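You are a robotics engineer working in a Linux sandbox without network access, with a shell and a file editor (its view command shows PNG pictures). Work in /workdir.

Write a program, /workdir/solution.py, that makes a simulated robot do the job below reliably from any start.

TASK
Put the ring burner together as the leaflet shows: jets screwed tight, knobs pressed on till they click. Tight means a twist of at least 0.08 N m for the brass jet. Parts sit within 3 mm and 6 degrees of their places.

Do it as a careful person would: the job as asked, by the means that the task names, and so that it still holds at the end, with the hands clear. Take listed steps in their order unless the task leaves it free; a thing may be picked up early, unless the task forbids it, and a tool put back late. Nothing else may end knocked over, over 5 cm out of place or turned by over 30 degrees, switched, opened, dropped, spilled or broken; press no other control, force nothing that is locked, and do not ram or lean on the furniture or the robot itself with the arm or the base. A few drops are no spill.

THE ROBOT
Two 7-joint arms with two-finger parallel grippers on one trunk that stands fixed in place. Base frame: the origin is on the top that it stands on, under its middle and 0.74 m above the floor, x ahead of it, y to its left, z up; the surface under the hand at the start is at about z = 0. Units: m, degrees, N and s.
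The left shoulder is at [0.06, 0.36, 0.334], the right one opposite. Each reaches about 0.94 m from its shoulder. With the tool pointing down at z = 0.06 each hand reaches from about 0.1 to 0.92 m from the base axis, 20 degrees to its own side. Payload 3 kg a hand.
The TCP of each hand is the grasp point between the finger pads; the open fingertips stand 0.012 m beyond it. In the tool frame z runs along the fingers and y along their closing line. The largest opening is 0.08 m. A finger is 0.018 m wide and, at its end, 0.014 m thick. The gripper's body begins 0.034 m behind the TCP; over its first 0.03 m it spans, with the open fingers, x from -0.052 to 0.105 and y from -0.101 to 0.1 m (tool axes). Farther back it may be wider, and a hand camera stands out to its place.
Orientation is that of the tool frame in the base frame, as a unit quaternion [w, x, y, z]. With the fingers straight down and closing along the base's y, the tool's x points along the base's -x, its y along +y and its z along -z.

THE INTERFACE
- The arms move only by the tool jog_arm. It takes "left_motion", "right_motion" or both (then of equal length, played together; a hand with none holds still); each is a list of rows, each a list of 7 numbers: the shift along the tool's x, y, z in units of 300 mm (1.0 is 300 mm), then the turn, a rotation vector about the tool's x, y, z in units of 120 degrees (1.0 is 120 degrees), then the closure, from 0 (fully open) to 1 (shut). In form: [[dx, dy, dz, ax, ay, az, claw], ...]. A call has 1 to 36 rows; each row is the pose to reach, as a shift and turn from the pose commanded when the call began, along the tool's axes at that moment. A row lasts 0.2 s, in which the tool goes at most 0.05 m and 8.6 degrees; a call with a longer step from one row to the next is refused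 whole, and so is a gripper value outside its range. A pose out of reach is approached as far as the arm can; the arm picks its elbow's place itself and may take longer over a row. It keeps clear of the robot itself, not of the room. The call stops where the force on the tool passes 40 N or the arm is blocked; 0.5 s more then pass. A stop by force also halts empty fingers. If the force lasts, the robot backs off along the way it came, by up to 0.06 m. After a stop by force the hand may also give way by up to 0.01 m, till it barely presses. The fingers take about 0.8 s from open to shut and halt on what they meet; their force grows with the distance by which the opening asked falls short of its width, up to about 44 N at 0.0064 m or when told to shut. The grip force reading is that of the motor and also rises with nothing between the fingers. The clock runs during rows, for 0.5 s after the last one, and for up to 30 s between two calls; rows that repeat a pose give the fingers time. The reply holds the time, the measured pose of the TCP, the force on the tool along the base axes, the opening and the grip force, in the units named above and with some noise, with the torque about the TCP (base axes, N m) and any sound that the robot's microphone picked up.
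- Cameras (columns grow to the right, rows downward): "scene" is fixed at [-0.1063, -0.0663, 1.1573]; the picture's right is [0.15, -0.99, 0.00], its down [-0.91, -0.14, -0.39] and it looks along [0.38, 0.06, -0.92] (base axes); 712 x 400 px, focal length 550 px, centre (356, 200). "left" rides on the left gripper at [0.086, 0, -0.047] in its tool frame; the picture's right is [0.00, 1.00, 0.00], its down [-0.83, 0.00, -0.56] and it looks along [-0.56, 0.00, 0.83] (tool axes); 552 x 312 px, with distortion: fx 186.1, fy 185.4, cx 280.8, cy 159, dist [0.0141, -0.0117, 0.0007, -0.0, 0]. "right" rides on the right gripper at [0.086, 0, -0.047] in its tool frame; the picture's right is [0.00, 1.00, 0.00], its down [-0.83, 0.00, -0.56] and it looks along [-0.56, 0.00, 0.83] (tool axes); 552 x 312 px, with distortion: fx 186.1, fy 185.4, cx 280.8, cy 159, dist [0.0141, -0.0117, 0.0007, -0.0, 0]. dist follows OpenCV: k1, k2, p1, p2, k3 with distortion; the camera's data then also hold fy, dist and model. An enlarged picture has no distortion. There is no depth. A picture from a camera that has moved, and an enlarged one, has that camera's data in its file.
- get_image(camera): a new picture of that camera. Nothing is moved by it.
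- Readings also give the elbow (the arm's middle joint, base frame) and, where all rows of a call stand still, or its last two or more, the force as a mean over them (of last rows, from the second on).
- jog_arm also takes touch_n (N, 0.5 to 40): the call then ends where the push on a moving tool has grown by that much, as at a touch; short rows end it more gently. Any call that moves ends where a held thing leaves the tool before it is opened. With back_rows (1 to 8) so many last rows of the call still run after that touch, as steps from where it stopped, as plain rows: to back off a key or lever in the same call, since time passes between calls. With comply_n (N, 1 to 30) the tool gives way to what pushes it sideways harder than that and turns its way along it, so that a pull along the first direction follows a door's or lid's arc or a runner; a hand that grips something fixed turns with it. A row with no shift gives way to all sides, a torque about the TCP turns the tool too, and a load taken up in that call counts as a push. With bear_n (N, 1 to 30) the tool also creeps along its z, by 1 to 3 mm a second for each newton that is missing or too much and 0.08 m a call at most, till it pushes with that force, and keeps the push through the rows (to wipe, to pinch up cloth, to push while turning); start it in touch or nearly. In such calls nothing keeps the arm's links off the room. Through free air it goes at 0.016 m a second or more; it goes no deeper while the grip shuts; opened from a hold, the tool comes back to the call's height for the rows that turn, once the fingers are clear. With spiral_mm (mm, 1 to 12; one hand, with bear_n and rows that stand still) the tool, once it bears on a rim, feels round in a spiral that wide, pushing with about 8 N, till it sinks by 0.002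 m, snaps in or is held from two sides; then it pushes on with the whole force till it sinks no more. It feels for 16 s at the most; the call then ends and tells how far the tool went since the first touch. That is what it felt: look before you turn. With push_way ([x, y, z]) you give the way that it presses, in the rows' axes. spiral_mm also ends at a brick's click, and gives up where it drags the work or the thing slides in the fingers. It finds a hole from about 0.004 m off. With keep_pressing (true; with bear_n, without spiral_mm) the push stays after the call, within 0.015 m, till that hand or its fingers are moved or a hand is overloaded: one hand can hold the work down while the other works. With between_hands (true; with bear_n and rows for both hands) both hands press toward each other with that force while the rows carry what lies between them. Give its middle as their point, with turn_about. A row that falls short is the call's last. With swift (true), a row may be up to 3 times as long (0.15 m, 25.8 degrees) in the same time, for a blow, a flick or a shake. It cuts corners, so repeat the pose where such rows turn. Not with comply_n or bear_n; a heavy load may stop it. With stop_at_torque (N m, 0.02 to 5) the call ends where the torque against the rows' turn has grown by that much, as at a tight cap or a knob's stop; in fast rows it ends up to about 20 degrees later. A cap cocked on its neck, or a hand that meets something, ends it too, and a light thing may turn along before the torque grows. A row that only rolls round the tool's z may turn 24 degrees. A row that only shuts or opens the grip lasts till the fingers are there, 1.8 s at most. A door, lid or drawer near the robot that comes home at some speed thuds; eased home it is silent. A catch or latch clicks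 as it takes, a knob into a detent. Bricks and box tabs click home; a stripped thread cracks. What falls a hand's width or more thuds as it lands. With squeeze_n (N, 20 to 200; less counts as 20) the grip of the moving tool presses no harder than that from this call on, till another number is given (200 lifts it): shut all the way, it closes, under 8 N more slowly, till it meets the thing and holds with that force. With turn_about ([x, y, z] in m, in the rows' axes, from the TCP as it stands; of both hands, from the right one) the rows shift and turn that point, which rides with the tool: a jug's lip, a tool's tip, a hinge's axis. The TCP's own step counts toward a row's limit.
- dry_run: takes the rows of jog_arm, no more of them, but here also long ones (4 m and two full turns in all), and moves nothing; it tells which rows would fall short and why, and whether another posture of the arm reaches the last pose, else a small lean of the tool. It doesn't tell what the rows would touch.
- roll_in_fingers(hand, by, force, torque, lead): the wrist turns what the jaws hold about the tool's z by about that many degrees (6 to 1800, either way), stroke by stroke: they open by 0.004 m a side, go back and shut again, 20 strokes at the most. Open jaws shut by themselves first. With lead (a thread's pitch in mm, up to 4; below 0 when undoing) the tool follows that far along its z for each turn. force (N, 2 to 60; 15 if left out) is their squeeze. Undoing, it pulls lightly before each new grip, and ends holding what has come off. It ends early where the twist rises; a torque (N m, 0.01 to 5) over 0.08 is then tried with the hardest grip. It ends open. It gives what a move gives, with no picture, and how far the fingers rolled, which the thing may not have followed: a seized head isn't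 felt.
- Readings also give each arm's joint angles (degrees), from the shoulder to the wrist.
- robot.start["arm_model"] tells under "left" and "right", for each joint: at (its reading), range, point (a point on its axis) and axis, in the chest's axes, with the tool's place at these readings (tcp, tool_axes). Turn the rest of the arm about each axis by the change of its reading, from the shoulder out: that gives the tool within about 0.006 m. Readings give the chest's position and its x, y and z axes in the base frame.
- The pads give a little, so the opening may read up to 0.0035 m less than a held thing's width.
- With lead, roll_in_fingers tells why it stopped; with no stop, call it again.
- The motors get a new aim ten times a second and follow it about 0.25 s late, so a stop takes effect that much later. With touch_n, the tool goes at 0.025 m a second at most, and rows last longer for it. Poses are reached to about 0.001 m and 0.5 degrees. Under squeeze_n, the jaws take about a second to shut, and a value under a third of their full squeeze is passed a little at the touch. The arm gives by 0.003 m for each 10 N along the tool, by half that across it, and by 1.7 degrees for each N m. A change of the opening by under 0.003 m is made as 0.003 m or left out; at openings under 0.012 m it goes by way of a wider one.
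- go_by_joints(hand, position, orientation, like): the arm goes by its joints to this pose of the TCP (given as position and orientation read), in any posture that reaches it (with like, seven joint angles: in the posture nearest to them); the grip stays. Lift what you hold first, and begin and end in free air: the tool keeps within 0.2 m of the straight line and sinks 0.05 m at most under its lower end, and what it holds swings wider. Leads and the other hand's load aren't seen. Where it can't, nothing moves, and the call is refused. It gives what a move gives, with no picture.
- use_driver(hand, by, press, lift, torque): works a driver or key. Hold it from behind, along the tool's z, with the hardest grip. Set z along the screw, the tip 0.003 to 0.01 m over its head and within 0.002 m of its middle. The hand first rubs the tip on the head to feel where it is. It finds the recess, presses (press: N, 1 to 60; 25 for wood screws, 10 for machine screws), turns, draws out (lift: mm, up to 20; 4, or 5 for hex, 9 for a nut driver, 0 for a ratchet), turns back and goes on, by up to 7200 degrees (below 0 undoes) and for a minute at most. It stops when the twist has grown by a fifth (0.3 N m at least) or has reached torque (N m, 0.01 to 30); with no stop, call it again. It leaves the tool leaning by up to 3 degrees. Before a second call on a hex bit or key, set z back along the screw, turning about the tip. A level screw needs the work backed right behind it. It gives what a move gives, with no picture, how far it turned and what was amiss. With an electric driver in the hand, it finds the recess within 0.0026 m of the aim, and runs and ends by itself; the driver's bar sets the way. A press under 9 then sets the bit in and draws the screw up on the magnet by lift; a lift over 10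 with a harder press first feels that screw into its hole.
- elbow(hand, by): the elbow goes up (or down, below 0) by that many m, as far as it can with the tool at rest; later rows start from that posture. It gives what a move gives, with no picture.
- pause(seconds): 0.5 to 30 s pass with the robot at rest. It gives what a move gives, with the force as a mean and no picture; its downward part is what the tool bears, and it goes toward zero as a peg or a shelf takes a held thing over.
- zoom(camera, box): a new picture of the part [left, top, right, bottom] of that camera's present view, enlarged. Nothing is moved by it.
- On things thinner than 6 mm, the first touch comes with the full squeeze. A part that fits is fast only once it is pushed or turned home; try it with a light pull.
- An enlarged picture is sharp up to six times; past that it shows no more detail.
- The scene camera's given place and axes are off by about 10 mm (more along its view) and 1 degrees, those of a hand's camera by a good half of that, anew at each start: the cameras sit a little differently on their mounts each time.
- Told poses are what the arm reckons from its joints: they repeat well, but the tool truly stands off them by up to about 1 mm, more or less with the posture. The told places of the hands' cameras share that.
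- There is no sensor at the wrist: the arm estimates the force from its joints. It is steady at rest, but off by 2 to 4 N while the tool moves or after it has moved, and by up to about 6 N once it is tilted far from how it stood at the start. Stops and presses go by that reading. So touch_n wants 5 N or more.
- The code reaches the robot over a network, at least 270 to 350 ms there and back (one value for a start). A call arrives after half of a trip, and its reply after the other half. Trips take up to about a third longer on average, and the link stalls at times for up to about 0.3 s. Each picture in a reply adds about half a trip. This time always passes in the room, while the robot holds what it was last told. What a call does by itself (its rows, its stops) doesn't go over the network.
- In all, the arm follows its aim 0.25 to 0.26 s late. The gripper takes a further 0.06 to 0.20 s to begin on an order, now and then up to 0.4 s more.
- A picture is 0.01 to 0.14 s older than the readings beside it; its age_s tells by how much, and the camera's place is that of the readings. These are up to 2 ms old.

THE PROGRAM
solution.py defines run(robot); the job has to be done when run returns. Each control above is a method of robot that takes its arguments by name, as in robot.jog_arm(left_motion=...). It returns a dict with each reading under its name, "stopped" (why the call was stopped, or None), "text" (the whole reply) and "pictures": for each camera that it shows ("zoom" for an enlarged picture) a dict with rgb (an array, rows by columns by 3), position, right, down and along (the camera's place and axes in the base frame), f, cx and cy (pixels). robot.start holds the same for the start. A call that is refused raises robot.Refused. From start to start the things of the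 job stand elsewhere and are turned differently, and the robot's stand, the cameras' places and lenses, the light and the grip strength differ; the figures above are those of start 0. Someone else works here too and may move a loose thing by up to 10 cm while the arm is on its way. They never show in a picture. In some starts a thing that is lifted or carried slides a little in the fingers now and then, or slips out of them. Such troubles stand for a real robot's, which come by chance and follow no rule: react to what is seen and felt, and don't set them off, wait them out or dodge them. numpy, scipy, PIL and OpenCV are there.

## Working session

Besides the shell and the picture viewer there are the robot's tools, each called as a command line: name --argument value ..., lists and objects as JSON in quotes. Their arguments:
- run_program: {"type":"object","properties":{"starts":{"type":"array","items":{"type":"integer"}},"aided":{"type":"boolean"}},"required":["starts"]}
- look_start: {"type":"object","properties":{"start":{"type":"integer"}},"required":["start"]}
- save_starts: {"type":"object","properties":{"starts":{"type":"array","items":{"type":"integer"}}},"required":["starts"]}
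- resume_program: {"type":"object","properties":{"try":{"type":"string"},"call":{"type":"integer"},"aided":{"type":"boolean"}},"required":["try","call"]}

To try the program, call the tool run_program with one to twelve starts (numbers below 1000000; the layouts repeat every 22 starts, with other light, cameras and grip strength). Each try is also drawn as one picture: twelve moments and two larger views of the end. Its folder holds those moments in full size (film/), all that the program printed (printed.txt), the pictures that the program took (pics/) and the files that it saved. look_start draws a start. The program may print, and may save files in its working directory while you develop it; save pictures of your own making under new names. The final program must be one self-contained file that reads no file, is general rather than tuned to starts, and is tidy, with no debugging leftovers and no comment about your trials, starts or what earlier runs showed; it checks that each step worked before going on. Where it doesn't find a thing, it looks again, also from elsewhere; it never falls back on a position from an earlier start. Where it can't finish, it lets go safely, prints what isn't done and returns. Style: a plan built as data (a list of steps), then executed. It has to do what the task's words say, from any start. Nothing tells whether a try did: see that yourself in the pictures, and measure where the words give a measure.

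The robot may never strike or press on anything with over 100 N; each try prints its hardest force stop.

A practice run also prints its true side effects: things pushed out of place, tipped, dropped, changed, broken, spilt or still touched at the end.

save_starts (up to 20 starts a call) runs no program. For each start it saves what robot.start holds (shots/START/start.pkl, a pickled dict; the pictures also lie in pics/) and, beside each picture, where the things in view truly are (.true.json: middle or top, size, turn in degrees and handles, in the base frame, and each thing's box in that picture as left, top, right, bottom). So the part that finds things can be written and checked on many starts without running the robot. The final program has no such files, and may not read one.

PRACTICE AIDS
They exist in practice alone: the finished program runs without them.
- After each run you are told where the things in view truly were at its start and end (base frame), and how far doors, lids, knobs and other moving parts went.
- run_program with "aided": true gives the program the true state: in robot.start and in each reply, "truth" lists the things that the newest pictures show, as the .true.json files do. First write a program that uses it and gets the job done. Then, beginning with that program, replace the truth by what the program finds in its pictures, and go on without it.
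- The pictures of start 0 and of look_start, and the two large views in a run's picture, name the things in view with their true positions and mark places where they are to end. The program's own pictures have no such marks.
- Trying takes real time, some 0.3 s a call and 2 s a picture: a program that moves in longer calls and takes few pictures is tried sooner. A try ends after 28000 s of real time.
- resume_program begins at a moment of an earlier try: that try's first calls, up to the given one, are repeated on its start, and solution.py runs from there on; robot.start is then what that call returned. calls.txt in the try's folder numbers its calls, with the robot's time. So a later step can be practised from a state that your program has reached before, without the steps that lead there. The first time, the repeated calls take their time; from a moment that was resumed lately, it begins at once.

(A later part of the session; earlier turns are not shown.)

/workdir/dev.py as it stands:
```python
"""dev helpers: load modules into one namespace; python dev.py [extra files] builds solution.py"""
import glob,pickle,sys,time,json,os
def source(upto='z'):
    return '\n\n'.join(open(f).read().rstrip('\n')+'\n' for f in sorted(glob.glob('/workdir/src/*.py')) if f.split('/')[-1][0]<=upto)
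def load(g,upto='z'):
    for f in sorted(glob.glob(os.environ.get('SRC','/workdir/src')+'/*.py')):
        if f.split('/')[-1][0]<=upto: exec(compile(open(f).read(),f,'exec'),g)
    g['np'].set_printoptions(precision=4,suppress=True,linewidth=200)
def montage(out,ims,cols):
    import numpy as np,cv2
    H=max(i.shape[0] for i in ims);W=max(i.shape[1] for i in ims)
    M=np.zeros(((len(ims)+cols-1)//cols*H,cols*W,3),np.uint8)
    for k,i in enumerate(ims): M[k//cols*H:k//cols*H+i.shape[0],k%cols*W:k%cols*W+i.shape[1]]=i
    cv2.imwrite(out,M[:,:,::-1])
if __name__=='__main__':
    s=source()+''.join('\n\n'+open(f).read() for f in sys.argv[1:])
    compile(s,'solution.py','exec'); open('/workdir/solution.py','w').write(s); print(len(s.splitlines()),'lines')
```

```bash
cd /workdir; cat src/b_shapes.py; cat tmp/t16.py; cat tmp/t70.py; ls runs | tail -30
```

```text
# ---------------------------------------------------------------- the parts (mm, standing on z = 0)

BOARD_TOP = 10 * MM
STUDS = [(0, 0), (0, -68), (0, 68)]
STEMS = [(-143, -34), (-143, 34)]
SOCKETS = [mm(R=turn(Z, bearing)) @ mm(112.4) for bearing in (-135, 135, -45, 45)]
ON_EDGE = mm(R=turn(X, 90))


def lathe(*profile, step=1.5):
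    return Shape([Lathe(profile)], step=step)


BOARD = Shape([block(-190, 150, -440, 440, -10, 0), block(-189, 149, -439, 439, -50, -1)], step=6)
LEAFLET = Shape([Prism([[(152, -10), (304, 253), (330, 253), (330, -10)]], (-213, 213), ON_EDGE)], step=30)
ABOVE_ITS_FOOT = mm(20, 0, 35)
FITTINGS = Shape(
    [Lathe([(0, 19.7), (11.9, 19.7), (11.9, 26.2), (10.5, 28), (3.8, 28), (3.8, 36.2), (0, 36.2)], mm(*at))
     for at in STUDS]
    + [Prism([polygon(11.1, 6)], (27.9, 36), mm(*at)) for at in STEMS]
    + [Lathe([(0, 36), (3.9, 36), (3.9, 47), (2.9, 48), (0, 48)], mm(*at)) for at in STEMS]
    + [Lathe([(0, 54.3), (4.2, 54.3), (4.2, 87), (0, 87)], mm(-143.5, 0, 20.3) @ ON_EDGE)])
FRAME = Shape(
    [Lathe([(0, 0), (115, 0), (115, 14), (127.4, 14), (127.4, 19.7), (0, 19.7)]),
     block(-164.1, -115.5, -54.3, 54.3, 0, 27.9), *FITTINGS.solids]
    + [Prism([rectangle(-15.3, 15.3, -9.3, 9.3), rectangle(-12.4, 12.4, -6.4, 6.4)], (19.7, 62), at)
       for at in SOCKETS])

JET = lathe((4.5, 0), (8.35, 0), (8.35, 11.6), (8.35, 15.4), (3, 23.9), (0.7, 23.9), (0.7, 10), (4.5, 10), step=0.8)
TUBE = lathe((12.5, 0), (22, 0), (22, 3.2), (18, 3.2), (18, 54.4), (17, 55.4), (14, 55.4), (14, 61.5),
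             (12.5, 62.6), (9.3, 62.6), (9.3, 40), (12.5, 36))
COLLAR = lathe((19, 0), (21.8, 0), (21.8, 18), (19, 18))
CUP = lathe((14.7, 0), (28, 0), (28, 17.3), (25, 17.3), (24.1, 16.3), (24.1, 7), (16.2, 7), (14.7, 5.3))
CAP = lathe((0, 0), (23, 0), (23, 5), (28.1, 5), (28.1, 12.6), (21.5, 17.6), (0, 18))
KNOB = lathe((4, 0), (16.6, 0), (16.6, 13.3), (15.4, 13.3), (15.4, 19.8), (0, 21.5), (0, 12), (4, 12))
BURNER_RING = Shape(
    [Lathe([(46.7, 0), (89.8, 0), (89.8, 18), (86.5, 18), (86.5, 8), (49.9, 8), (49.9, 18), (46.7, 18)])],
    [Lathe([(0, -9), (14.6, -9), (14.6, 0), (14.6, 8), (14.6, 19), (0, 19)], mm(0, y)) for y in (-68, 68)], step=3)
FLAME_RING = lathe((50.5, 0), (86, 0), (86, 6), (90, 6), (90, 10), (84, 15.8), (52, 15.8), (46, 10),
                   (46, 6), (50.5, 6), step=3)
SUPPORT = Shape([Prism([[(-10.5, 0), (10.5, 0), (10.5, 86.6), (5.8, 92), (-52, 92), (-52, 82.4), (-10.5, 72.7)]],
                       (-4.8, 4.8), ON_EDGE)])
HOLDER = Shape([Prism([rectangle(-15.5, 15.5, -9.5, 9.5), rectangle(-11.5, 11.5, -6, 6)], (0, 22))])

# ---------------------------------------------------------------- the hand (mm, tool frame)

SIDEWAYS = mm(R=np.c_[Y, Z, X])
FINGER = Shape([Prism([[(0, 12), (13, 12), (15, 9), (15, -4), (26, -23), (26, -34), (0, -34)]], (-9, 9), SIDEWAYS)])
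PALM = Shape([Prism([[(-20, -34), (20, -34), (32, -70), (32, -100), (-32, -100), (-32, -70)]], (-90, 90), ON_EDGE),
              *(Prism([[(-20, 90 * end), (20, 90 * end), (12, 102 * end), (-12, 102 * end)]], (-100, -34))
                for end in (1, -1)),
              Prism([[(-26, -41), (-45, -41), (-52, -48), (-52, -86), (-26, -86)]], (-21, 21), ON_EDGE),
              Prism([[(66, -60), (90, -46), (99, -52), (109, -67), (80, -91), (30, -100), (30, -86)]],
                    (-14, 14), ON_EDGE)], step=5)
CAMERA = mm(86, 0, -47, np.c_[Y, (-0.8269, 0, -0.5624), (-0.5624, 0, 0.8269)])


def finger_places(gap):
    return [pose(side * gap / 2 * Y, turn(Z, 90 - 90 * side)) for side in (1, -1)]
exec(open('/workdir/vdev.py').read())
import os; exec(os.environ.get('SET',''))
exec(open('/workdir/tmp/barmodel.py').read())
def world(s):
    r,arms,V,tr,Fs=calibrated(s,['none']); job=Job(r,build_plan()); room=job.room; room.arms=list(arms.values()); room.board=room.frame=blend(*Fs.values(),[.5])[0]
    for a in room.arms: a.q=Room.parked(a); a.T=a.aim=a.links.tool(a.q)
    for name,Ts in pickle.load(open(f'data/found{s}.pkl','rb')).items():
        for T in Ts:
            room.things.append(Thing(KINDS[name],T))
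            if name=='pan support': room.holders.append(resting(HOLDER, swing(T[:3, 2], Z) @ T[:3, :3], np.r_[T[:2, 3], BOARD_TOP]))
    return job,room
def go(room,m,held=None):
    """checks the route; returns number of stops"""
    arm=m.arm; o=room.other(arm); r=''
    if room.passage(o).route(room.passage(o).raised(o.q),Room.parked(o)) is None: r='NOPARK'
    o.q=Room.parked(o); o.T=o.links.tool(o.q); P=room.passage(arm); q0=P.raised(arm.q); st=P.route(q0,m.q); r=r or (('VIA' if P.route(q0,Room.parked(arm)) and P.route(Room.parked(arm),m.q) else 'NOROUTE') if st is None else len(st))
    arm.q=m.q; arm.T=arm.aim=arm.links.tool(m.q); return r
if __name__=='__main__':
  for s in map(int,sys.argv[1:]):
    job,room=world(s); t0=time.time(); out=[]
    for step in job.plan.values():
        t=time.time(); txt=''
        if not job.loose(step.kind): continue
        if os.environ.get('ONLY') and os.environ['ONLY'] not in step.name:
            th=job.loose(step.kind)[0]; th.T=job.seat(step); th.fitted=True; job.done[step.name]=th; continue
        for k in range(5):
            things=job.loose(step.kind); Ts=[t.T for t in things]; m=None
            for room.daring in 0,1.5,3:
                try: m,th=job.choose(step); break
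                except Cramp: things[0].T=Ts[0]; txt+=f' CRAMP at {things[0].T[:3,3].round(3)} t{angle(things[0].T[:3,2],Z):.0f}'
                except Loss: break
            if m is None: th=things[0]; break
            if th.kind is not step.kind: txt+=' CLEAR '+th.kind.name
            arm=m.arm; arm.gap=m.gap; r=go(room,m); arm.held,arm.held_at,arm.held_width=th,m.held_at,m.width; arm.gap=m.width; T0=th.T; th.T=None
            txt+=(f" [bar{truebar(m.final[None])[0]*1000:.0f}]" if truebar(m.final[None])[0]<0.015 else "")
            txt+=f' {arm.name[0]}{m.cost:.0f}'+(f'/t{angle(m.final[:3,2],-Z):.0f}' if m.final[2,2]>-.99 else '')+(f' R{r}' if r!=1 else '')+(' SWEEP' if m.gap-m.width>.019 else '')
            m2=job.seating(arm) if th.kind is step.kind else None
            if m2: r=go(room,m2); txt+=(f' R{r}' if r!=1 else ''); arm.held=None; break
            m2,aim=job.planner(th.kind).parking(arm,True); forced=0
            if not m2: txt+=' NOPLACE'; arm.held=None; break
            r=go(room,m2); txt+=f' down{aim}{"!"*forced}'+(f' R{r}' if r!=1 else ''); th.T=come_to_rest(th.kind,m2.final@arm.held_at,aim); arm.held=None
        th.T=job.seat(step); th.fitted=True; job.done[step.name]=th
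        out.append(f'{step.kind.name[-7:]}{txt}'+(f' {time.time()-t:.0f}s' if time.time()-t>25 else ''))
    print('==',s,f'{time.time()-t0:.0f}s','|'.join(out),flush=True)
__name__='x'; exec(open('/workdir/tmp/t16.py').read())
kind=KINDS['knob']; R=records('023',87); R2=pickle.load(open('runs/024_start87/views.pkl','rb'))
job,arm,v=replay(R[-1]); room=job.room; r=[x for x in R2 if x['n']==253][0]; room.things=[Thing(KINDS[k],T,f) for k,T,f in r['things']]
for a in room.arms: a.q=Room.parked(a); a.T=a.aim=a.links.tool(a.q)
th=[t for t in room.things if t.kind is kind and not t.fitted][0]
F=min(pickle.load(open('data/found21.pkl','rb'))['knob'],key=lambda T:abs(T[1,3]+0.385))
poses=[('found',F)]+[(x['n'],x['pose']) for x in R2 if x['n'] in (246,253,281) and x['tag']=='spot']+[(x['n'],x['pose']) for x in records('022',43) if x['n'] in (698,704) and x['tag']=='spot']
for n,T in poses[int(sys.argv[1])::2]:
    th.T=T
    for room.daring in 0,1.5,3:
        t=time.time(); m=job.taking([th])[0]
        print(n,(T[:3,3]*1000).round(1),T[:3,2].round(2),'daring',room.daring,m and (m.arm.name,round(m.cost),(m.final[:3,3]*1000).round(),m.final[:3,2].round(2),round(m.gap*1000),((m.hover-m.final)[:3,3]*1000).round(),round(truebar(m.final[None])[0]*1000),'way',round(clearance(apply(np.array(blend(m.hover,m.final,np.linspace(0,1,30))),PALM.skin(2*MM)),room.bodies(th)).min()*1000,1)),round(time.time()-t),flush=True)
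        if m: break
022_start53
022_start55
022_start58
023_start66
023_start67
023_start71
023_start72
023_start74
023_start75
023_start77
023_start79
023_start80
023_start85
023_start86
023_start87
024_start87
025_start43
025_start58
025_start63
025_start68
025_start69
025_start70
025_start81
025_start82
025_start84
025_start89
025_start96
025_start99
026_start99
027_start99
```

```bash
cd /workdir; cat runs/025_start58/printed.txt | tail -30; W=170 ./sec 025 58 "left knob" 400 | grep -v "^.\{12\} *\. go_b" | head -150
```

```text
The right collar is in place.
The left collar is in place.
The cup is in place.
The burner ring is in place.
The flame ring is in place.
The flame cap is in place.
The pan support 1 is in place.
The pan support 2 is in place.
The pan support 3 is in place.
The pan support 4 is in place.
The right knob is in place.
The left knob needs another go: the fingers can't get at a knob.
The left knob needs another go: the fingers can't get at a knob.
The left knob needs another go: the fingers did not get round the knob.
The left knob needs another go: the left arm did not arrive (out of reach).
The left knob needs another go: the fingers can't get at that knob.
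The left knob needs another go: the fingers can't get at a knob.
The left knob needs another go: the fingers can't get at a knob.
The left knob needs another go: the fingers can't get at a knob.
The left knob needs another go: the fingers can't get at a knob.
The left knob needs another go: the fingers can't get at a knob.
The left knob needs another go: the fingers can't get at a knob.
The left knob needs another go: the fingers can't get at a knob.
The left knob needs another go: the fingers can't get at a knob.
The left knob needs another go: the fingers can't get at a knob.
The left knob needs another go: the fingers can't get at a knob.
The left knob needs another go: the fingers can't get at a knob.
Stopped: the left knob could not be fitted.
Not done: left knob.
real 5282 cpu 1617 sim 2799 calls 1135
701 1770.8 > fit_part left knob
701 1770.8 = plan none
701 1770.8 = plan none
701 1770.8 < cpu taking 62
701 1770.8 ! the fingers can't get at a knob
701 1770.8 < cpu fit_part 62
701 1770.8 > fit_part left knob
701 1770.8 > take_stock
702 1804.2 . jog_ l 3 (237.1 -269.1 181.5) t0 F [0, 0, -1] g41.0 
703 1805.6 . jog_ l 1 (237.2 -269.2 181.4) t0 F [0, 0, -1] g80.0 
704 1808.5 . go_b l (529.5 117.0 249.6) t19 F [0, 0, 2] g80.0 q16,2,16,130,-26,49,-5 off3 
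705 1811.3 . go_b l (419.7 509.2 276.1) t30 F [2, -1, 2] g80.0 q-21,-26,7,157,-36,47,-79 off1 
710 1815.7 . go_b l (419.8 289.3 275.9) t30 F [1, 2, 2] g80.0 q28,-20,-4,149,-31,68,-50 off0 
715 1820.6 . go_b l (420.0 68.7 276.1) t30 F [1, 1, 1] g80.0 q77,2,-30,124,-19,78,-35 off15 
720 1825.6 . go_b l (535.6 484.3 307.1) t13 F [0, 0, 1] g80.0 q42,-6,-52,126,-18,67,-18 off2 
721 1827.6 . go_b l (251.9 837.7 292.6) t2 F [1, 0, 2] g80.0 q10,-14,-76,128,-14,56,-2 off2 
722 1829.8 . jog_ r 1 (251.6 -838.3 292.4) t2 F [1, -1, 0] g80.0 
723 1833.3 . go_b r (419.9 -488.9 276.7) t30 F [1, -1, 1] g80.0 q-17,-27,7,157,-36,50,-76 off1 
728 1837.9 . go_b r (420.0 -268.9 276.2) t30 F [2, 0, 2] g80.0 q32,-19,-5,147,-30,69,-48 off1 
733 1841.8 . go_b r (419.9 -48.5 276.6) t30 F [0, -1, 0] g80.0 q52,4,-4,120,-19,79,-34 off9 
737 1841.8 > follow_frame
737 1841.8 = frame moved False (380.5 -235.3 10.0) t0.0
737 1841.8 < cpu take_stock 13
737 1841.8 = plan none
737 1841.8 = plan none
737 1841.8 < cpu taking 65
737 1841.8 ! the fingers can't get at a knob
737 1841.8 < cpu fit_part 78
737 1841.8 > fit_part left knob
737 1841.8 > take_stock
738 1875.8 . go_b r (544.2 -483.2 323.5) t14 F [1, 0, 1] g80.0 q31,-6,-40,124,-17,68,-17 off1 
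739 1878.6 . go_b r (253.0 -838.0 292.6) t3 F [3, 1, 0] g80.0 q13,-17,-78,128,-17,56,1 off1 
740 1882.7 . go_b l (311.4 600.1 292.1) t15 F [2, 2, 1] g80.0 q-40,-26,1,150,-9,68,-35 off2 
745 1888.5 . go_b l (310.4 100.2 291.9) t15 F [2, 1, 1] g80.0 q46,-24,-4,148,9,68,38 off1 
750 1892.6 . go_b l (311.2 -140.4 292.4) t15 F [1, 3, 0] g80.0 q41,9,19,113,11,66,55 off0 
755 1897.8 . go_b l (596.0 391.7 345.9) t1 F [1, 1, 1] g80.0 q27,-4,-29,121,-3,61,28 off0 
756 1900.1 . go_b l (250.5 838.0 291.6) t3 F [1, 0, 2] g80.0 q10,-15,-77,128,-14,56,-1 off2 
757 1904.2 . go_b r (310.4 -600.0 292.7) t15 F [1, -1, -1] g80.0 q-40,-26,1,149,-9,69,-35 off2 
762 1909.5 . go_b r (239.4 -48.7 276.2) t30 F [2, -1, -2] g80.0 q40,-13,25,138,-7,81,-23 off2 
767 1914.5 . go_b r (310.7 140.5 291.7) t15 F [1, -3, 0] g80.0 q42,9,19,113,11,66,56 off0 
771 1914.5 > follow_frame
771 1914.5 = frame moved False (380.5 -235.3 10.0) t0.0
771 1914.5 < cpu take_stock 16
771 1914.5 = plan none
771 1914.5 = plan left cost 22.6 final (177.8 -280.3 29.0) tilt -19 gap 38 q [-51, 38, -27, 114, -1, 17, 80]
771 1914.5 < cpu taking 30
772 1949.7 . go_b r (595.7 -390.8 345.7) t2 F [1, 0, 1] g80.0 q28,-4,-30,121,-3,61,28 off1 
773 1952.8 . go_b r (253.2 -838.7 293.0) t3 F [-1, 0, 0] g80.0 q10,-14,-77,128,-14,55,-1 off2 
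774 1954.9 . jog_ l 1 (252.3 838.2 292.2) t2 F [1, -1, 0] g38.1 
775 1957.4 . go_b l (555.9 403.6 299.0) t2 F [1, 0, 1] g38.1 q34,-9,-38,133,-6,53,-21 off2 
776 1961.1 . go_b l (178.1 -279.6 189.0) t21 F [1, 0, 1] g38.1 q46,26,34,116,4,28,-79 off1 
777 1964.3 . jog_ l 8 (178.4 -280.0 84.1) t21 F [1, 0, 2] g38.1 
778 1964.3 = spot (177.1 -286.7 5.9) t18.9 
778 1964.3 = plan left cost 31.8 final (190.1 -294.7 33.6) tilt -21 gap 80 q [-52, 37, -25, 120, -1, 6, 71]
778 1964.3 < cpu taking 57
779 1996.8 . jog_ l 6 (177.4 -279.6 188.5) t21 F [1, 0, -2] g38.1 
780 1998.8 . jog_ l 1 (177.4 -279.6 188.8) t21 F [1, 0, -1] g79.4 
781 2000.1 . go_b l (196.7 -271.6 196.5) t25 F [0, -1, 0] g79.4 q45,23,33,122,5,17,-70 off1 
782 2002.7 . jog_ l 9 (196.4 -272.5 83.0) t25 F [1, 1, 2] g79.4 
783 2002.7 = spot (177.4 -286.3 6.7) t17.5 
783 2002.7 > grasp
784 2006.3 . jog_ l 1 (197.1 -271.2 83.7) t26 F [0, 0, 1] g79.4 
786 2009.6 . jog_ l 11 {'touch_n': 10} (190.8 -293.7 34.3) t26 F [1, 0, 1] g79.4 
787 2011.6 . jog_ l 1 (190.7 -293.5 34.0) t26 F [1, 1, 0] g0.0 
788 2013.5 . jog_ l 1 (190.8 -293.5 33.9) t26 F [1, 0, 0] g79.4 
789 2016.1 . jog_ l 9 (197.1 -271.7 84.2) t26 F [1, -1, 0] g79.4 
789 2016.1 ! the fingers did not get round the knob
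789 2016.1 ! the fingers did not get round the knob
789 2016.1 < cpu fit_part 107
789 2016.1 > fit_part left knob
789 2016.1 = plan none
789 2016.1 = plan left cost 27.2 final (175.5 -274.3 30.3) tilt -23 gap 59 q [-45, 43, -34, 107, -2, 35, 101]
789 2016.1 < cpu taking 32
790 2048.1 . jog_ l 6 (197.9 -271.7 196.3) t26 F [1, 0, 0] g79.4 
791 2049.5 . jog_ l 1 (197.6 -271.8 196.1) t26 F [1, 0, -1] g59.5 
792 2051.2 . go_b l (165.8 -277.7 187.8) t23 F [2, 0, 0] g59.5 q40,32,40,107,4,45,-99 off1 
793 2053.7 . jog_ l 8 (165.4 -277.8 89.3) t23 F [0, 2, 2] g59.5 left hand out of reach, approached as far as the arm can: row 8 (row 8: the arm would meet the robot's bod
793 2053.7 ! the left arm did not arrive (out of reach)
793 2053.7 < cpu fit_part 33
793 2053.7 > fit_part left knob
793 2053.7 = plan none
793 2053.7 = plan left cost 50.6 final (175.5 -274.3 30.3) tilt -23 gap 59 q [-45, 43, -34, 107, -2, 35, 101]
793 2053.7 < cpu taking 38
794 2053.7 = spot (180.2 -316.6 6.7) t21.4 
794 2053.7 = plan none
794 2053.7 < cpu taking 49
794 2053.7 ! the fingers can't get at that knob
794 2053.7 < cpu fit_part 88
794 2053.7 > fit_part left knob
794 2053.7 = plan none
794 2053.7 = plan none
794 2053.7 < cpu taking 49
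794 2053.7 ! the fingers can't get at a knob
794 2053.7 < cpu fit_part 49
794 2053.7 > fit_part left knob
794 2053.7 > take_stock
795 2116.0 . jog_ l 5 (164.7 -277.7 187.8) t23 F [1, 2, 0] g59.5 
796 2117.4 . jog_ l 1 (164.7 -277.7 187.8) t23 F [1, 2, 0] g80.0 
797 2120.9 . go_b l (508.2 197.6 236.7) t15 F [1, 0, 0] g80.0 q5,2,12,130,10,62,-29 off2 
798 2123.5 . go_b l (309.9 530.8 296.7) t30 F [1, -1, 0] g80.0 q-35,-29,-11,152,16,79,40 off1 
803 2129.3 . go_b l (310.5 188.8 296.2) t30 F [1, 0, 1] g80.0 q34,-29,12,151,-16,79,-40 off0 
808 2134.1 . go_b l (310.0 -50.8 296.8) t30 F [2, 2, 1] g80.0 q94,8,-32,113,-9,87,-25 off4 
813 2139.1 . go_b l (560.1 409.2 326.3) t13 F [0, 1, 2] g80.0 q54,-4,-55,120,-12,72,-13 off1 
814 2142.1 . go_b l (252.5 838.3 292.3) t2 F [0, -1, 2] g80.0 q10,-14,-77,128,-14,56,-2 off2 
815 2146.8 . go_b r (310.4 -691.0 296.8) t30 F [0, -2, 0] g80.0 q-82,-5,22,128,16,84,24 off6 
820 2151.0 . go_b r (309.9 -471.1 296.1) t30 F [2, -2, 0] g80.0 q-44,-37,5,158,25,81,40 off1 
825 2156.4 . go_b r (309.9 -148.9 296.7) t30 F [0, -1, -2] g80.0 q40,-23,10,146,-16,80,-36 off1 
829 2156.4 > follow_frame
829 2156.4 = frame moved False (380.5 -235.3 10.0) t0.0
829 2156.4 < cpu take_stock 16
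829 2156.4 = plan none
829 2156.4 = plan none
829 2156.4 < cpu taking 50
829 2156.4 ! the fingers can't get at a knob
829 2156.4 < cpu fit_part 66
829 2156.4 > fit_part left knob
829 2156.4 > take_stock
830 2190.8 . go_b r (474.6 -446.6 314.1) t9 F [1, 1, 0] g80.0 q25,-19,-33,137,-16,68,-18 off1 
831 2193.1 . go_b r (251.5 -839.0 292.5) t3 F [1, -2, 1] g80.0 q13,-17,-79,128,-17,56,1 off1 
832 2197.3 . go_b l (420.0 508.7 276.4) t30 F [2, 1, 2] g80.0 q-20,-26,7,157,-36,47,-79 off1 
837 2201.7 . go_b l (420.3 288.7 276.1) t30 F [0, 2, 1] g80.0 q28,-20,-4,149,-31,68,-50 off0 
842 2206.4 . go_b l (419.5 68.7 276.2) t30 F [2, 1, 2] g80.0 q76,2,-29,124,-20,78,-35 off17 
847 2211.2 . go_b l (536.0 483.3 308.0) t13 F [0, 1, 2] g80.0 q41,-7,-51,126,-18,67,-18 off3 
848 2213.8 . go_b l (252.4 838.2 293.1) t3 F [1, -1, 0] g80.0 q10,-14,-77,128,-13,56,-2 off3 
849 2217.3 . go_b r (419.6 -488.5 276.2) t30 F [2, -1, 1] g80.0 q-16,-27,7,157,-36,50,-76 off1 
854 2221.8 . go_b r (419.8 -269.2 276.3) t30 F [2, -2, 0] g80.0 q32,-19,-6,148,-30,69,-48 off1 
859 2225.6 . go_b r (419.3 -48.3 276.3) t30 F [2, 0, 0] g80.0 q53,4,-4,120,-20,79,-34 off8 
863 2225.6 > follow_frame
863 2225.6 = frame moved False (380.5 -235.3 10.0) t0.0
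863 2225.6 < cpu take_stock 15
863 2225.6 = plan none
863 2225.6 = plan none
863 2225.6 < cpu taking 51
863 2225.6 ! the fingers can't get at a knob
863 2225.6 < cpu fit_part 66
863 2225.6 > fit_part left knob
863 2225.6 > take_stock
864 2259.6 . go_b r (543.4 -482.0 323.0) t14 F [1, 0, 3] g80.0 q30,-6,-39,124,-18,68,-17 off2 
865 2262.5 . go_b r (253.3 -838.6 292.3) t3 F [0, -1, 0] g80.0 q13,-17,-78,128,-17,56,1 off1 
866 2266.5 . go_b l (310.9 600.3 292.5) t15 F [2, 2, 1] g80.0 q-41,-26,1,149,-9,68,-35 off1 
871 2272.0 . go_b l (310.3 99.7 292.1) t15 F [2, 2, 2] g80.0 q46,-24,-4,147,9,68,38 off0 
876 2276.3 . go_b l (311.0 -140.0 291.9) t15 F [1, 2, 0] g80.0 q42,9,19,113,11,67,55 off0 
881 2281.8 . go_b l (596.5 392.1 345.9) t1 F [1, 1, 2] g80.0 q27,-4,-30,120,-2,61,28 off1 
882 2284.8 . go_b l (252.3 837.8 292.6) t2 F [0, -1, 1] g80.0 q10,-15,-77,128,-14,56,-1 off2 
883 2288.8 . go_b r (311.5 -599.9 292.5) t15 F [1, -2, 1] g80.0 q-40,-26,1,149,-9,68,-35 off2 
888 2294.2 . go_b r (239.8 -48.9 275.9) t30 F [3, -2, 1] g80.0 q41,-13,24,138,-8,81,-23 off1 
893 2299.2 . go_b r (310.8 139.9 292.3) t15 F [0, -2, 1] g80.0 q37,9,24,113,10,66,56 off5 
897 2299.2 > follow_frame
897 2299.2 = frame moved False (380.5 -235.3 10.0) t0.0
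897 2299.2 < cpu take_stock 15
```

```bash
cd /workdir; cat tmp/t71.py; cat vdev.py | head -70; cat tmp/barmodel.py
```

```text
__name__='x'; exec(open('/workdir/tmp/t16.py').read())
kind=KINDS['knob']
for s in map(int,sys.argv[1:]):
    job,room=world(s)
    for step in job.plan.values():
        if step.name=='burner ring': break
        th=job.loose(step.kind)[0]; th.T=job.seat(step); th.fitted=True; job.done[step.name]=th
    for th in job.loose(kind):
        t=time.time(); m=job.taking([th])[0]; T=th.T
        print(s,(T[:3,3]*1000).round(1),T[:3,2].round(2),m and (m.arm.name,round(m.cost),(m.final[:3,3]*1000).round(),m.final[:3,2].round(2),m.final[:3,0].round(2),round(m.gap*1000),'bar',round(truebar(m.final[None])[0]*1000),'way',round(clearance(apply(np.array(blend(m.hover,m.final,np.linspace(0,1,30))),PALM.skin(2*MM)),room.bodies(th)).min()*1000,1)),round(time.time()-t),flush=True)
import sys; sys.path.insert(0,'/workdir')
import dev,pickle,time,types; dev.load(globals())
class Rb:
    class Refused(Exception): pass
def mkview(p,arms):
    p=dict(p); p['rgb']=cv2.imdecode(p['rgb'],1) if p['rgb'].ndim<3 else p['rgb']; a=arms[p['hand']]; a.T,a.q,a.gap=p['T'],p['q'],p['gap']
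    v=View(p,a); v.rgb=p['rgb']; v.tag=p['tag']; v.p=p; return v
def survey(s,tags=None):
    d=pickle.load(open(f'/workdir/data/survey{s}.pkl','rb')); r=Rb(); r.start=d['start']; arms={h:Arm(r,h) for h in('left','right')}
    return r,arms,[mkview(p,arms) for p in d['log'] if tags is None or p['tag'] in tags],d['truth']
def bright(im,sc=1):
    im=(255*np.clip(im/np.percentile(im,99.5),0,1)**0.75).astype(np.uint8)
    return cv2.resize(im,None,fx=sc,fy=sc,interpolation=cv2.INTER_CUBIC) if sc!=1 else im
def overlay(v,items,sc=2,bodies=()):
    im=bright(v.rgb,sc).copy()
    for sh,T,*c in items:
        p,t=sh.edges(apply(inverse(T),v.eye)); P=apply(T,p); P=P[v.sees(P,bodies)]; u=(v.project(P)+0.5)*sc-0.5
        for a in np.round(u).astype(int): im[a[1]:a[1]+1+(sc>2),a[0]:a[0]+1+(sc>2)]=c[0] if c else (0,255,0)
    return im
def crop(v,sh,T,size=300,extra=(),bodies=()):
    m=apply(T,sh.middle); c=v.project(m); r=sh.radius*v.scale(m)*1.25
    sc=int(max(1,min(6,round(size/2/r)))); im=overlay(v,[(sh,T),*extra],sc,bodies); c=(np.clip(c,0,v.size)*sc).astype(int)+size; im=cv2.copyMakeBorder(im,size,size,size,size,cv2.BORDER_CONSTANT)
    return im[c[1]-size//2:c[1]+size//2,c[0]-size//2:c[0]+size//2].copy()
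def fy(tr): return [t for t in tr if t['name']=='burner frame'][0]['centre'][1]
def vec(T): return np.r_[T[:3,3]*1000,np.degrees(spin_vector(T[:3,:3]))].round(2)
def tune(make,par,free,obs,reaches=(1.5,1.0,0.7,0.5,0.4),sig=1.0):
    """obs: list of dict(views,T,prior,expected,bodies). refines named dims (mm) of make(**par)"""
    par=dict(par)
    def alledges(sh,eye):
        f=[(apply(s.at,p),t@s.at[:3,:3].T) for s in sh.solids+sh.bores for p,t in [s.creases(0.2*MM)]]
        return joined(f)
    for reach in reaches:
        sh=make(**par); alts=[]
        for k in free:
            q=dict(par); q[k]+=0.05; alts.append(make(**q))
        base=alledges(sh,None); tb=cKDTree(np.c_[base[0],base[1]*2e-3])
        fine=[alledges(a,None) for a in alts]; trees=[cKDTree(np.c_[p,t*2e-3]) for p,t in fine]
        n=len(free); A=np.eye(n)/sig**2; B=np.zeros(n); rs=[]
        for o in obs:
            T,_=fit(sh,o['T'],o['views'],o['prior'],o.get('bodies',()),o.get('expected'),reaches=(reach,)); o['T']=T
            H=np.zeros((6+n,6+n)); g=np.zeros(6+n); H[:6,:6]=o['prior']
            if o.get('expected') is not None: g[:6]=-o['prior']@offset(sh,T,o['expected'])
            for v in o['views']:
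                P,Tn=v.outline(sh,T,o.get('bodies',()))
                if len(P)<13: continue
                i,e,w,sl=v.matches(sh,T,(P,Tn),reach*MM); J=np.zeros((len(i),6+n)); J[:,:3]=sl; J[:,3:6]=np.cross((P[i]-sh.middle)@T[:3,:3].T,sl)
                eye=apply(inverse(T),v.eye); F=np.c_[P,Tn*2e-3]; oncrease=tb.query(F)[0]<0.25*MM
                for k,a in enumerate(alts):
                    j=trees[k].query(F)[1]; D=fine[k][0][j]-P; tt=fine[k][1][j]
                    if not oncrease.all():
                        c=[(apply(s.at,p),t@s.at[:3,:3].T) for s in a.solids for p,t in s.contours(apply(s.back,eye),sh.step)]
                        if c:
                            cp,ct=joined(c); j=cKDTree(cp).query(P[~oncrease])[1]; D[~oncrease]=cp[j]-P[~oncrease]; tt[~oncrease]=ct[j]
                    D-=tt*np.sum(D*tt,1)[:,None]; D[np.linalg.norm(D,axis=1)>0.12*MM]=0
                    J[:,6+k]=np.sum((D[i]@T[:3,:3].T)*sl,1)/0.05
                H+=J.T@(J*w[:,None]); g+=J.T@(w*e); rs.append((np.sum(w*e**2),w.sum()))
            K=H[6:,:6]@np.linalg.inv(H[:6,:6]); A+=H[6:,6:]-K@H[:6,6:]; B+=g[6:]-K@g[:6]
        x=np.linalg.solve(A,B)*1.3
        for k,d in zip(free,x): par[k]=round(float(par[k]+d),2)
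        rs=np.sum(rs,0); print(reach,'rms',round(np.sqrt(rs[0]/rs[1]),3),'w',round(rs[1]),' '.join(f'{k}={par[k]}' for k in free),flush=True)
    return par

def calibrated(s,tags=None):
    r,arms,V,tr=survey(s,tags); Fs={}
    for h,a in arms.items(): a.mount,Fs[h]=pickle.load(open(f'/workdir/data/mount{s}{h}.pkl','rb'))
    return r,arms,V,tr,Fs
def closeups():
    r,arms,V,tr,Fs=calibrated(0,['none']); out={}
    for run in ('006','009'):
        for p in pickle.load(open(f'/workdir/runs/{run}_start0/log.pkl','rb')):
src=open('/workdir/tmp/t48.py').read(); exec(src[src.index('def seg'):src.index('p0=np')]); BP=pickle.load(open('/workdir/tmp/barfit.pkl','rb'))
def truebar(F,detail=False):
    Ts=shifted(F,-np.array([0.06,-0.36,0])); Ts[:,:3,3]*=1000; return model(BP,Ts,detail)*MM
```

```bash
cd /workdir; grep -h "= plan\|> fit_part.*knob" runs/025_start*/log.txt | awk '/fit_part/{k=1;print;next} k{print}' | head -0; for s in 43 63 68 69 70 81 82 84 89 96 99; do echo "== $s L$((s%22))"; awk '/fit_part right knob/{k=1} k&&(/= plan/||/= spot/||/!/)' runs/025_start$s/log.txt | cut -c1-130; done
```

```text
== 43 L21
 669 1607.4  = plan none
 669 1607.4  = plan left cost 7.1 final (158.2 -183.7 14.2) tilt -0 gap 44 q [-27, 42, -51, 122, 52, 41, 51]
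 677 1630.9  = spot (159.6 -184.5 1.1) t0.3 
 701 1677.8  = plan none
 701 1677.8  = plan none
 701 1677.8  ! the fingers can't get at a knob
 737 1743.8  = plan none
 737 1743.8  = plan right cost 116.9 final (183.4 -387.3 29.7) tilt 53 gap 44 q [-25, 4, 9, 167, 2, 63, -10]
 741 1782.8  = spot (190.0 -384.0 10.9) t36.5 
 758 1826.9   = spot (233.8 123.8 26.4) t89.0 
 758 1826.9  = plan none
 758 1826.9  = plan right cost 20.6 final (236.4 108.9 32.1) tilt -24 gap 44 q [26, 25, 42, 147, 19, -6, -56]
 762 1840.0  = spot (234.0 123.4 26.2) t89.2 
 778 1878.7   = spot (240.4 57.3 11.4) t0.1 
 778 1878.7  = plan none
 778 1878.7  = plan right cost 5.2 final (240.4 57.3 25.4) tilt 0 gap 44 q [67, 14, 0, 146, 0, 20, -38]
 783 1890.0  = spot (240.2 56.4 10.8) t0.2 
== 63 L19
 653 1574.5  = plan none
 653 1574.5  = plan left cost 7.8 final (173.8 -118.9 16.1) tilt 0 gap 44 q [-26, 30, -46, 135, 45, 31, 72]
 658 1587.9  = spot (172.6 -119.5 0.5) t0.2 
 684 1638.7  = plan none
 684 1638.7  = plan left cost 10.9 final (199.9 -307.9 25.6) tilt -15 gap 44 q [-47, 48, -32, 95, 12, 44, 87]
 690 1653.9  = spot (199.3 -309.0 10.5) t0.2 
== 68 L2
 682 1637.1  = plan none
 682 1637.1  = plan right cost 18.3 final (177.8 -584.5 23.8) tilt 7 gap 44 q [-77, -3, 10, 169, 27, 30, -51]
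 686 1673.8  = spot (181.1 -583.0 7.7) t23.6 
 702 1712.9   = spot (238.4 -74.3 11.1) t0.3 
 702 1712.9  = plan none
 702 1712.9  = plan left cost 7.4 final (238.4 -74.3 29.1) tilt -0 gap 44 q [-44, 17, -21, 143, 15, 22, 27]
 710 1733.5  = spot (239.9 -72.0 10.7) t0.3 
 733 1775.7  = plan none
 733 1775.7  = plan right cost 19.8 final (175.4 -490.8 22.6) tilt 37 gap 44 q [-28, 5, -16, 164, -3, 50, -19]
 740 1804.7  = spot (176.6 -488.9 6.9) t20.7 
 756 1841.7   = spot (238.3 -94.2 11.2) t0.0 
 756 1841.7  = plan none
 756 1841.7  = plan left cost 5.6 final (238.3 -94.2 25.2) tilt -0 gap 44 q [-46, 19, -20, 139, 16, 24, 10]
 764 1860.4  = spot (239.7 -92.3 10.8) t0.1 
== 69 L3
 664 1661.0  = plan none
 664 1661.0  = plan left cost 8.9 final (156.0 -87.8 16.7) tilt -0 gap 44 q [0, 53, -71, 138, 75, 51, 84]
 673 1700.0  = spot (156.8 -87.8 0.7) t0.1 
 699 1760.3  = plan none
 699 1760.3  = plan left cost 17.6 final (210.7 -418.2 27.3) tilt 30 gap 44 q [-52, 66, -33, 66, -1, 49, -95]
 705 1775.7  = spot (207.3 -418.5 11.0) t0.1 
== 70 L4
 751 1860.7  = plan none
 751 1860.7  = plan right cost 18.6 final (244.6 -440.2 26.8) tilt -25 gap 44 q [-137, 12, 104, 170, -18, 40, -163]
 756 1899.7  = spot (242.4 -439.7 10.1) t0.2 
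 776 1957.9   = spot (240.8 -74.8 10.4) t0.3 
 776 1957.9  = plan none
 776 1957.9  = plan left cost 7.2 final (240.8 -74.9 28.4) tilt 0 gap 44 q [-44, 17, -21, 142, 15, 23, 26]
 784 1980.7  = spot (240.9 -76.3 10.4) t0.2 
 808 2028.2  = plan none
 808 2028.2  = plan right cost 18.4 final (161.8 -493.7 17.1) tilt 35 gap 44 q [-93, 3, 47, 168, -16, 45, -1]
 815 2053.4  = spot (157.5 -493.0 1.2) t0.1 
 831 2092.5   = spot (241.5 -94.2 11.0) t0.2 
 831 2092.5  = plan none
 831 2092.5  = plan left cost 5.5 final (241.5 -94.1 25.0) tilt -0 gap 44 q [-57, 18, -10, 139, 8, 23, 16]
 839 2114.5  = spot (241.3 -94.4 10.7) t0.1 
== 81 L15
 676 1630.0  = plan none
 676 1630.0  = plan left cost 14.9 final (142.7 -217.4 15.4) tilt -5 gap 44 q [-41, 38, -39, 119, 34, 33, 48]
 684 1666.6  = spot (141.2 -218.5 1.2) t0.3 
 709 1714.7  = plan none
 709 1714.7  = plan right cost 20.8 final (168.4 -460.9 16.0) tilt 45 gap 44 q [-10, 8, -11, 166, -18, 51, -5]
 717 1737.6  = spot (164.3 -461.6 0.8) t0.1 
 733 1774.1   = spot (240.4 -98.1 11.2) t0.1 
 733 1774.1  = plan none
 733 1774.1  = plan left cost 5.4 final (240.4 -98.1 25.2) tilt 0 gap 44 q [-57, 19, -10, 138, 8, 23, 16]
 741 1795.2  = spot (238.1 -97.3 10.8) t0.3 
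== 82 L16
 717 1678.2  = plan none
 717 1678.2  = plan left cost 8.5 final (215.6 -332.1 25.8) tilt -15 gap 44 q [-48, 50, -31, 92, 12, 41, 72]
 725 1702.1  = spot (215.2 -331.3 10.7) t0.1 
 748 1745.6  = plan none
 748 1745.6  = plan left cost 20.8 final (165.4 -272.4 21.1) tilt -30 gap 44 q [-38, 48, -41, 106, -2, 38, 98]
 753 1764.4  = spot (163.5 -271.1 0.8) t0.1 
 753 1764.4  = plan left cost 20.2 final (164.3 -268.2 25.7) tilt -30 gap 44 q [-47, 37, -30, 129, 0, -7, 37]
 757 1779.4  = spot (163.1 -270.7 0.8) t0.7 
 773 1816.5   = spot (299.1 25.4 10.4) t0.1 
 773 1816.5  = plan none
 773 1816.5  = plan left cost 5.9 final (299.1 25.4 24.4) tilt -0 gap 44 q [-55, 10, 0, 154, 0, 16, -10]
 780 1836.7  = spot (298.3 25.6 10.6) t0.2 
== 84 L18
 622 1491.4  = plan none
 622 1491.4  = plan right cost 17.6 final (174.1 -577.8 23.3) tilt 17 gap 44 q [-53, -1, -9, 167, -3, 34, -31]
 626 1532.5  = spot (176.1 -576.1 6.6) t18.7 
 642 1572.5   = spot (240.3 -73.3 10.8) t0.3 
 642 1572.5  = plan none
 642 1572.5  = plan left cost 9.1 final (238.8 -73.2 26.7) tilt 15 gap 44 q [-69, 15, 1, 144, 43, 20, 71]
 650 1595.9  = spot (242.2 -73.9 10.7) t0.3 
 680 1644.0  = plan none
 680 1644.0  = plan right cost 27.7 final (156.6 -443.0 27.5) tilt -35 gap 38 q [22, -87, -104, 167, -75, 105, -124]
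 687 1681.6  = spot (157.3 -444.6 0.9) t1.4 
 687 1681.6  = plan right cost 23.4 final (161.6 -447.6 25.4) tilt 51 gap 44 q [-30, 12, -7, 160, -1, 60, -2]
 693 1700.8  = spot (155.9 -443.2 0.8) t1.1 
 709 1739.4   = spot (240.4 -92.7 10.9) t0.0 
 709 1739.4  = plan none
 709 1739.4  = plan left cost 5.6 final (240.4 -92.8 24.9) tilt 0 gap 44 q [-57, 18, -10, 139, 8, 23, 16]
 717 1759.1  = spot (241.8 -92.8 10.2) t0.1 
== 89 L1
 600 1443.3  = plan left cost 10.2 final (153.4 -123.0 16.8) tilt 15 gap 44 q [-64, 22, -11, 134, -21, 30, -55]
 607 1467.2  = spot (152.6 -121.9 1.3) t0.5 
 632 1515.0  = plan none
 632 1515.0  = plan left cost 30.9 final (175.9 -318.3 31.5) tilt -36 gap 44 q [-41, 51, -36, 96, -14, 41, 114]
 637 1532.9  = spot (184.2 -318.0 7.2) t24.6 
 654 1572.8   = spot (243.0 65.9 10.6) t0.7 
 654 1572.8  = plan none
 654 1572.8  = plan left cost 7.2 final (243.9 64.4 26.5) tilt 16 gap 44 q [-60, 8, 2, 152, 0, 36, 1]
 658 1585.1  = spot (242.0 65.8 11.2) t0.6 
== 96 L8
 614 1536.4  = plan none
 614 1536.4  = plan left cost 16.9 final (132.5 -239.4 16.2) tilt -20 gap 44 q [-53, 33, -27, 128, -1, 8, 47]
 621 1574.0  = spot (130.6 -239.7 0.5) t0.5 
 648 1626.3  = plan none
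 648 1626.3  = plan right cost 28.0 final (179.6 -411.2 28.8) tilt 51 gap 44 q [-15, 11, -5, 161, 0, 60, -9]
 655 1651.7  = spot (182.8 -409.9 7.3) t24.8 
 655 1651.7  = plan right cost 25.4 final (180.4 -411.5 25.8) tilt 50 gap 44 q [-15, 12, -5, 160, -1, 59, -10]
 656 1651.7  = spot (182.8 -410.0 7.5) t24.9 
 672 1702.6   = spot (240.7 7.1 10.7) t0.0 
 672 1702.6  = plan none
 672 1702.6  = plan left cost 5.4 final (240.7 7.1 24.7) tilt 0 gap 44 q [-51, 8, -10, 156, 6, 15, 23]
 680 1722.7  = spot (239.5 8.9 10.6) t0.2 
== 99 L11
 611 1463.4  = plan left cost 22.6 final (175.7 -267.5 25.9) tilt -15 gap 38 q [-55, 37, -23, 110, -1, 31, 78]
 618 1499.5  = spot (169.6 -272.0 0.3) t0.3 
 618 1499.5  = plan left cost 24.2 final (168.5 -250.8 24.2) tilt -15 gap 80 q [-55, 37, -24, 112, -1, 34, 92]
 623 1534.9  = spot (169.4 -272.0 0.3) t0.3 
 639 1572.4   = spot (319.6 -76.5 10.7) t0.3 
 639 1572.4  = plan none
 639 1572.4  = plan left cost 7.5 final (319.6 -76.6 28.7) tilt 0 gap 44 q [-60, 20, 0, 135, 0, 25, 16]
 644 1585.5  = spot (319.2 -76.1 11.0) t0.3 
 670 1636.9  = plan none
 670 1636.9  = plan right cost 19.6 final (177.1 -456.4 17.1) tilt 40 gap 44 q [-46, 4, 23, 168, -22, 48, -2]
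 678 1662.2  = spot (172.8 -456.8 0.9) t0.1 
 694 1701.0   = spot (242.0 -94.9 11.0) t0.0 
 694 1701.0  = plan none
 694 1701.0  = plan left cost 5.5 final (242.0 -94.9 25.0) tilt -0 gap 44 q [-68, 18, 0, 139, 0, 23, 22]
 702 1720.9  = spot (242.1 -94.6 10.5) t0.1 
```

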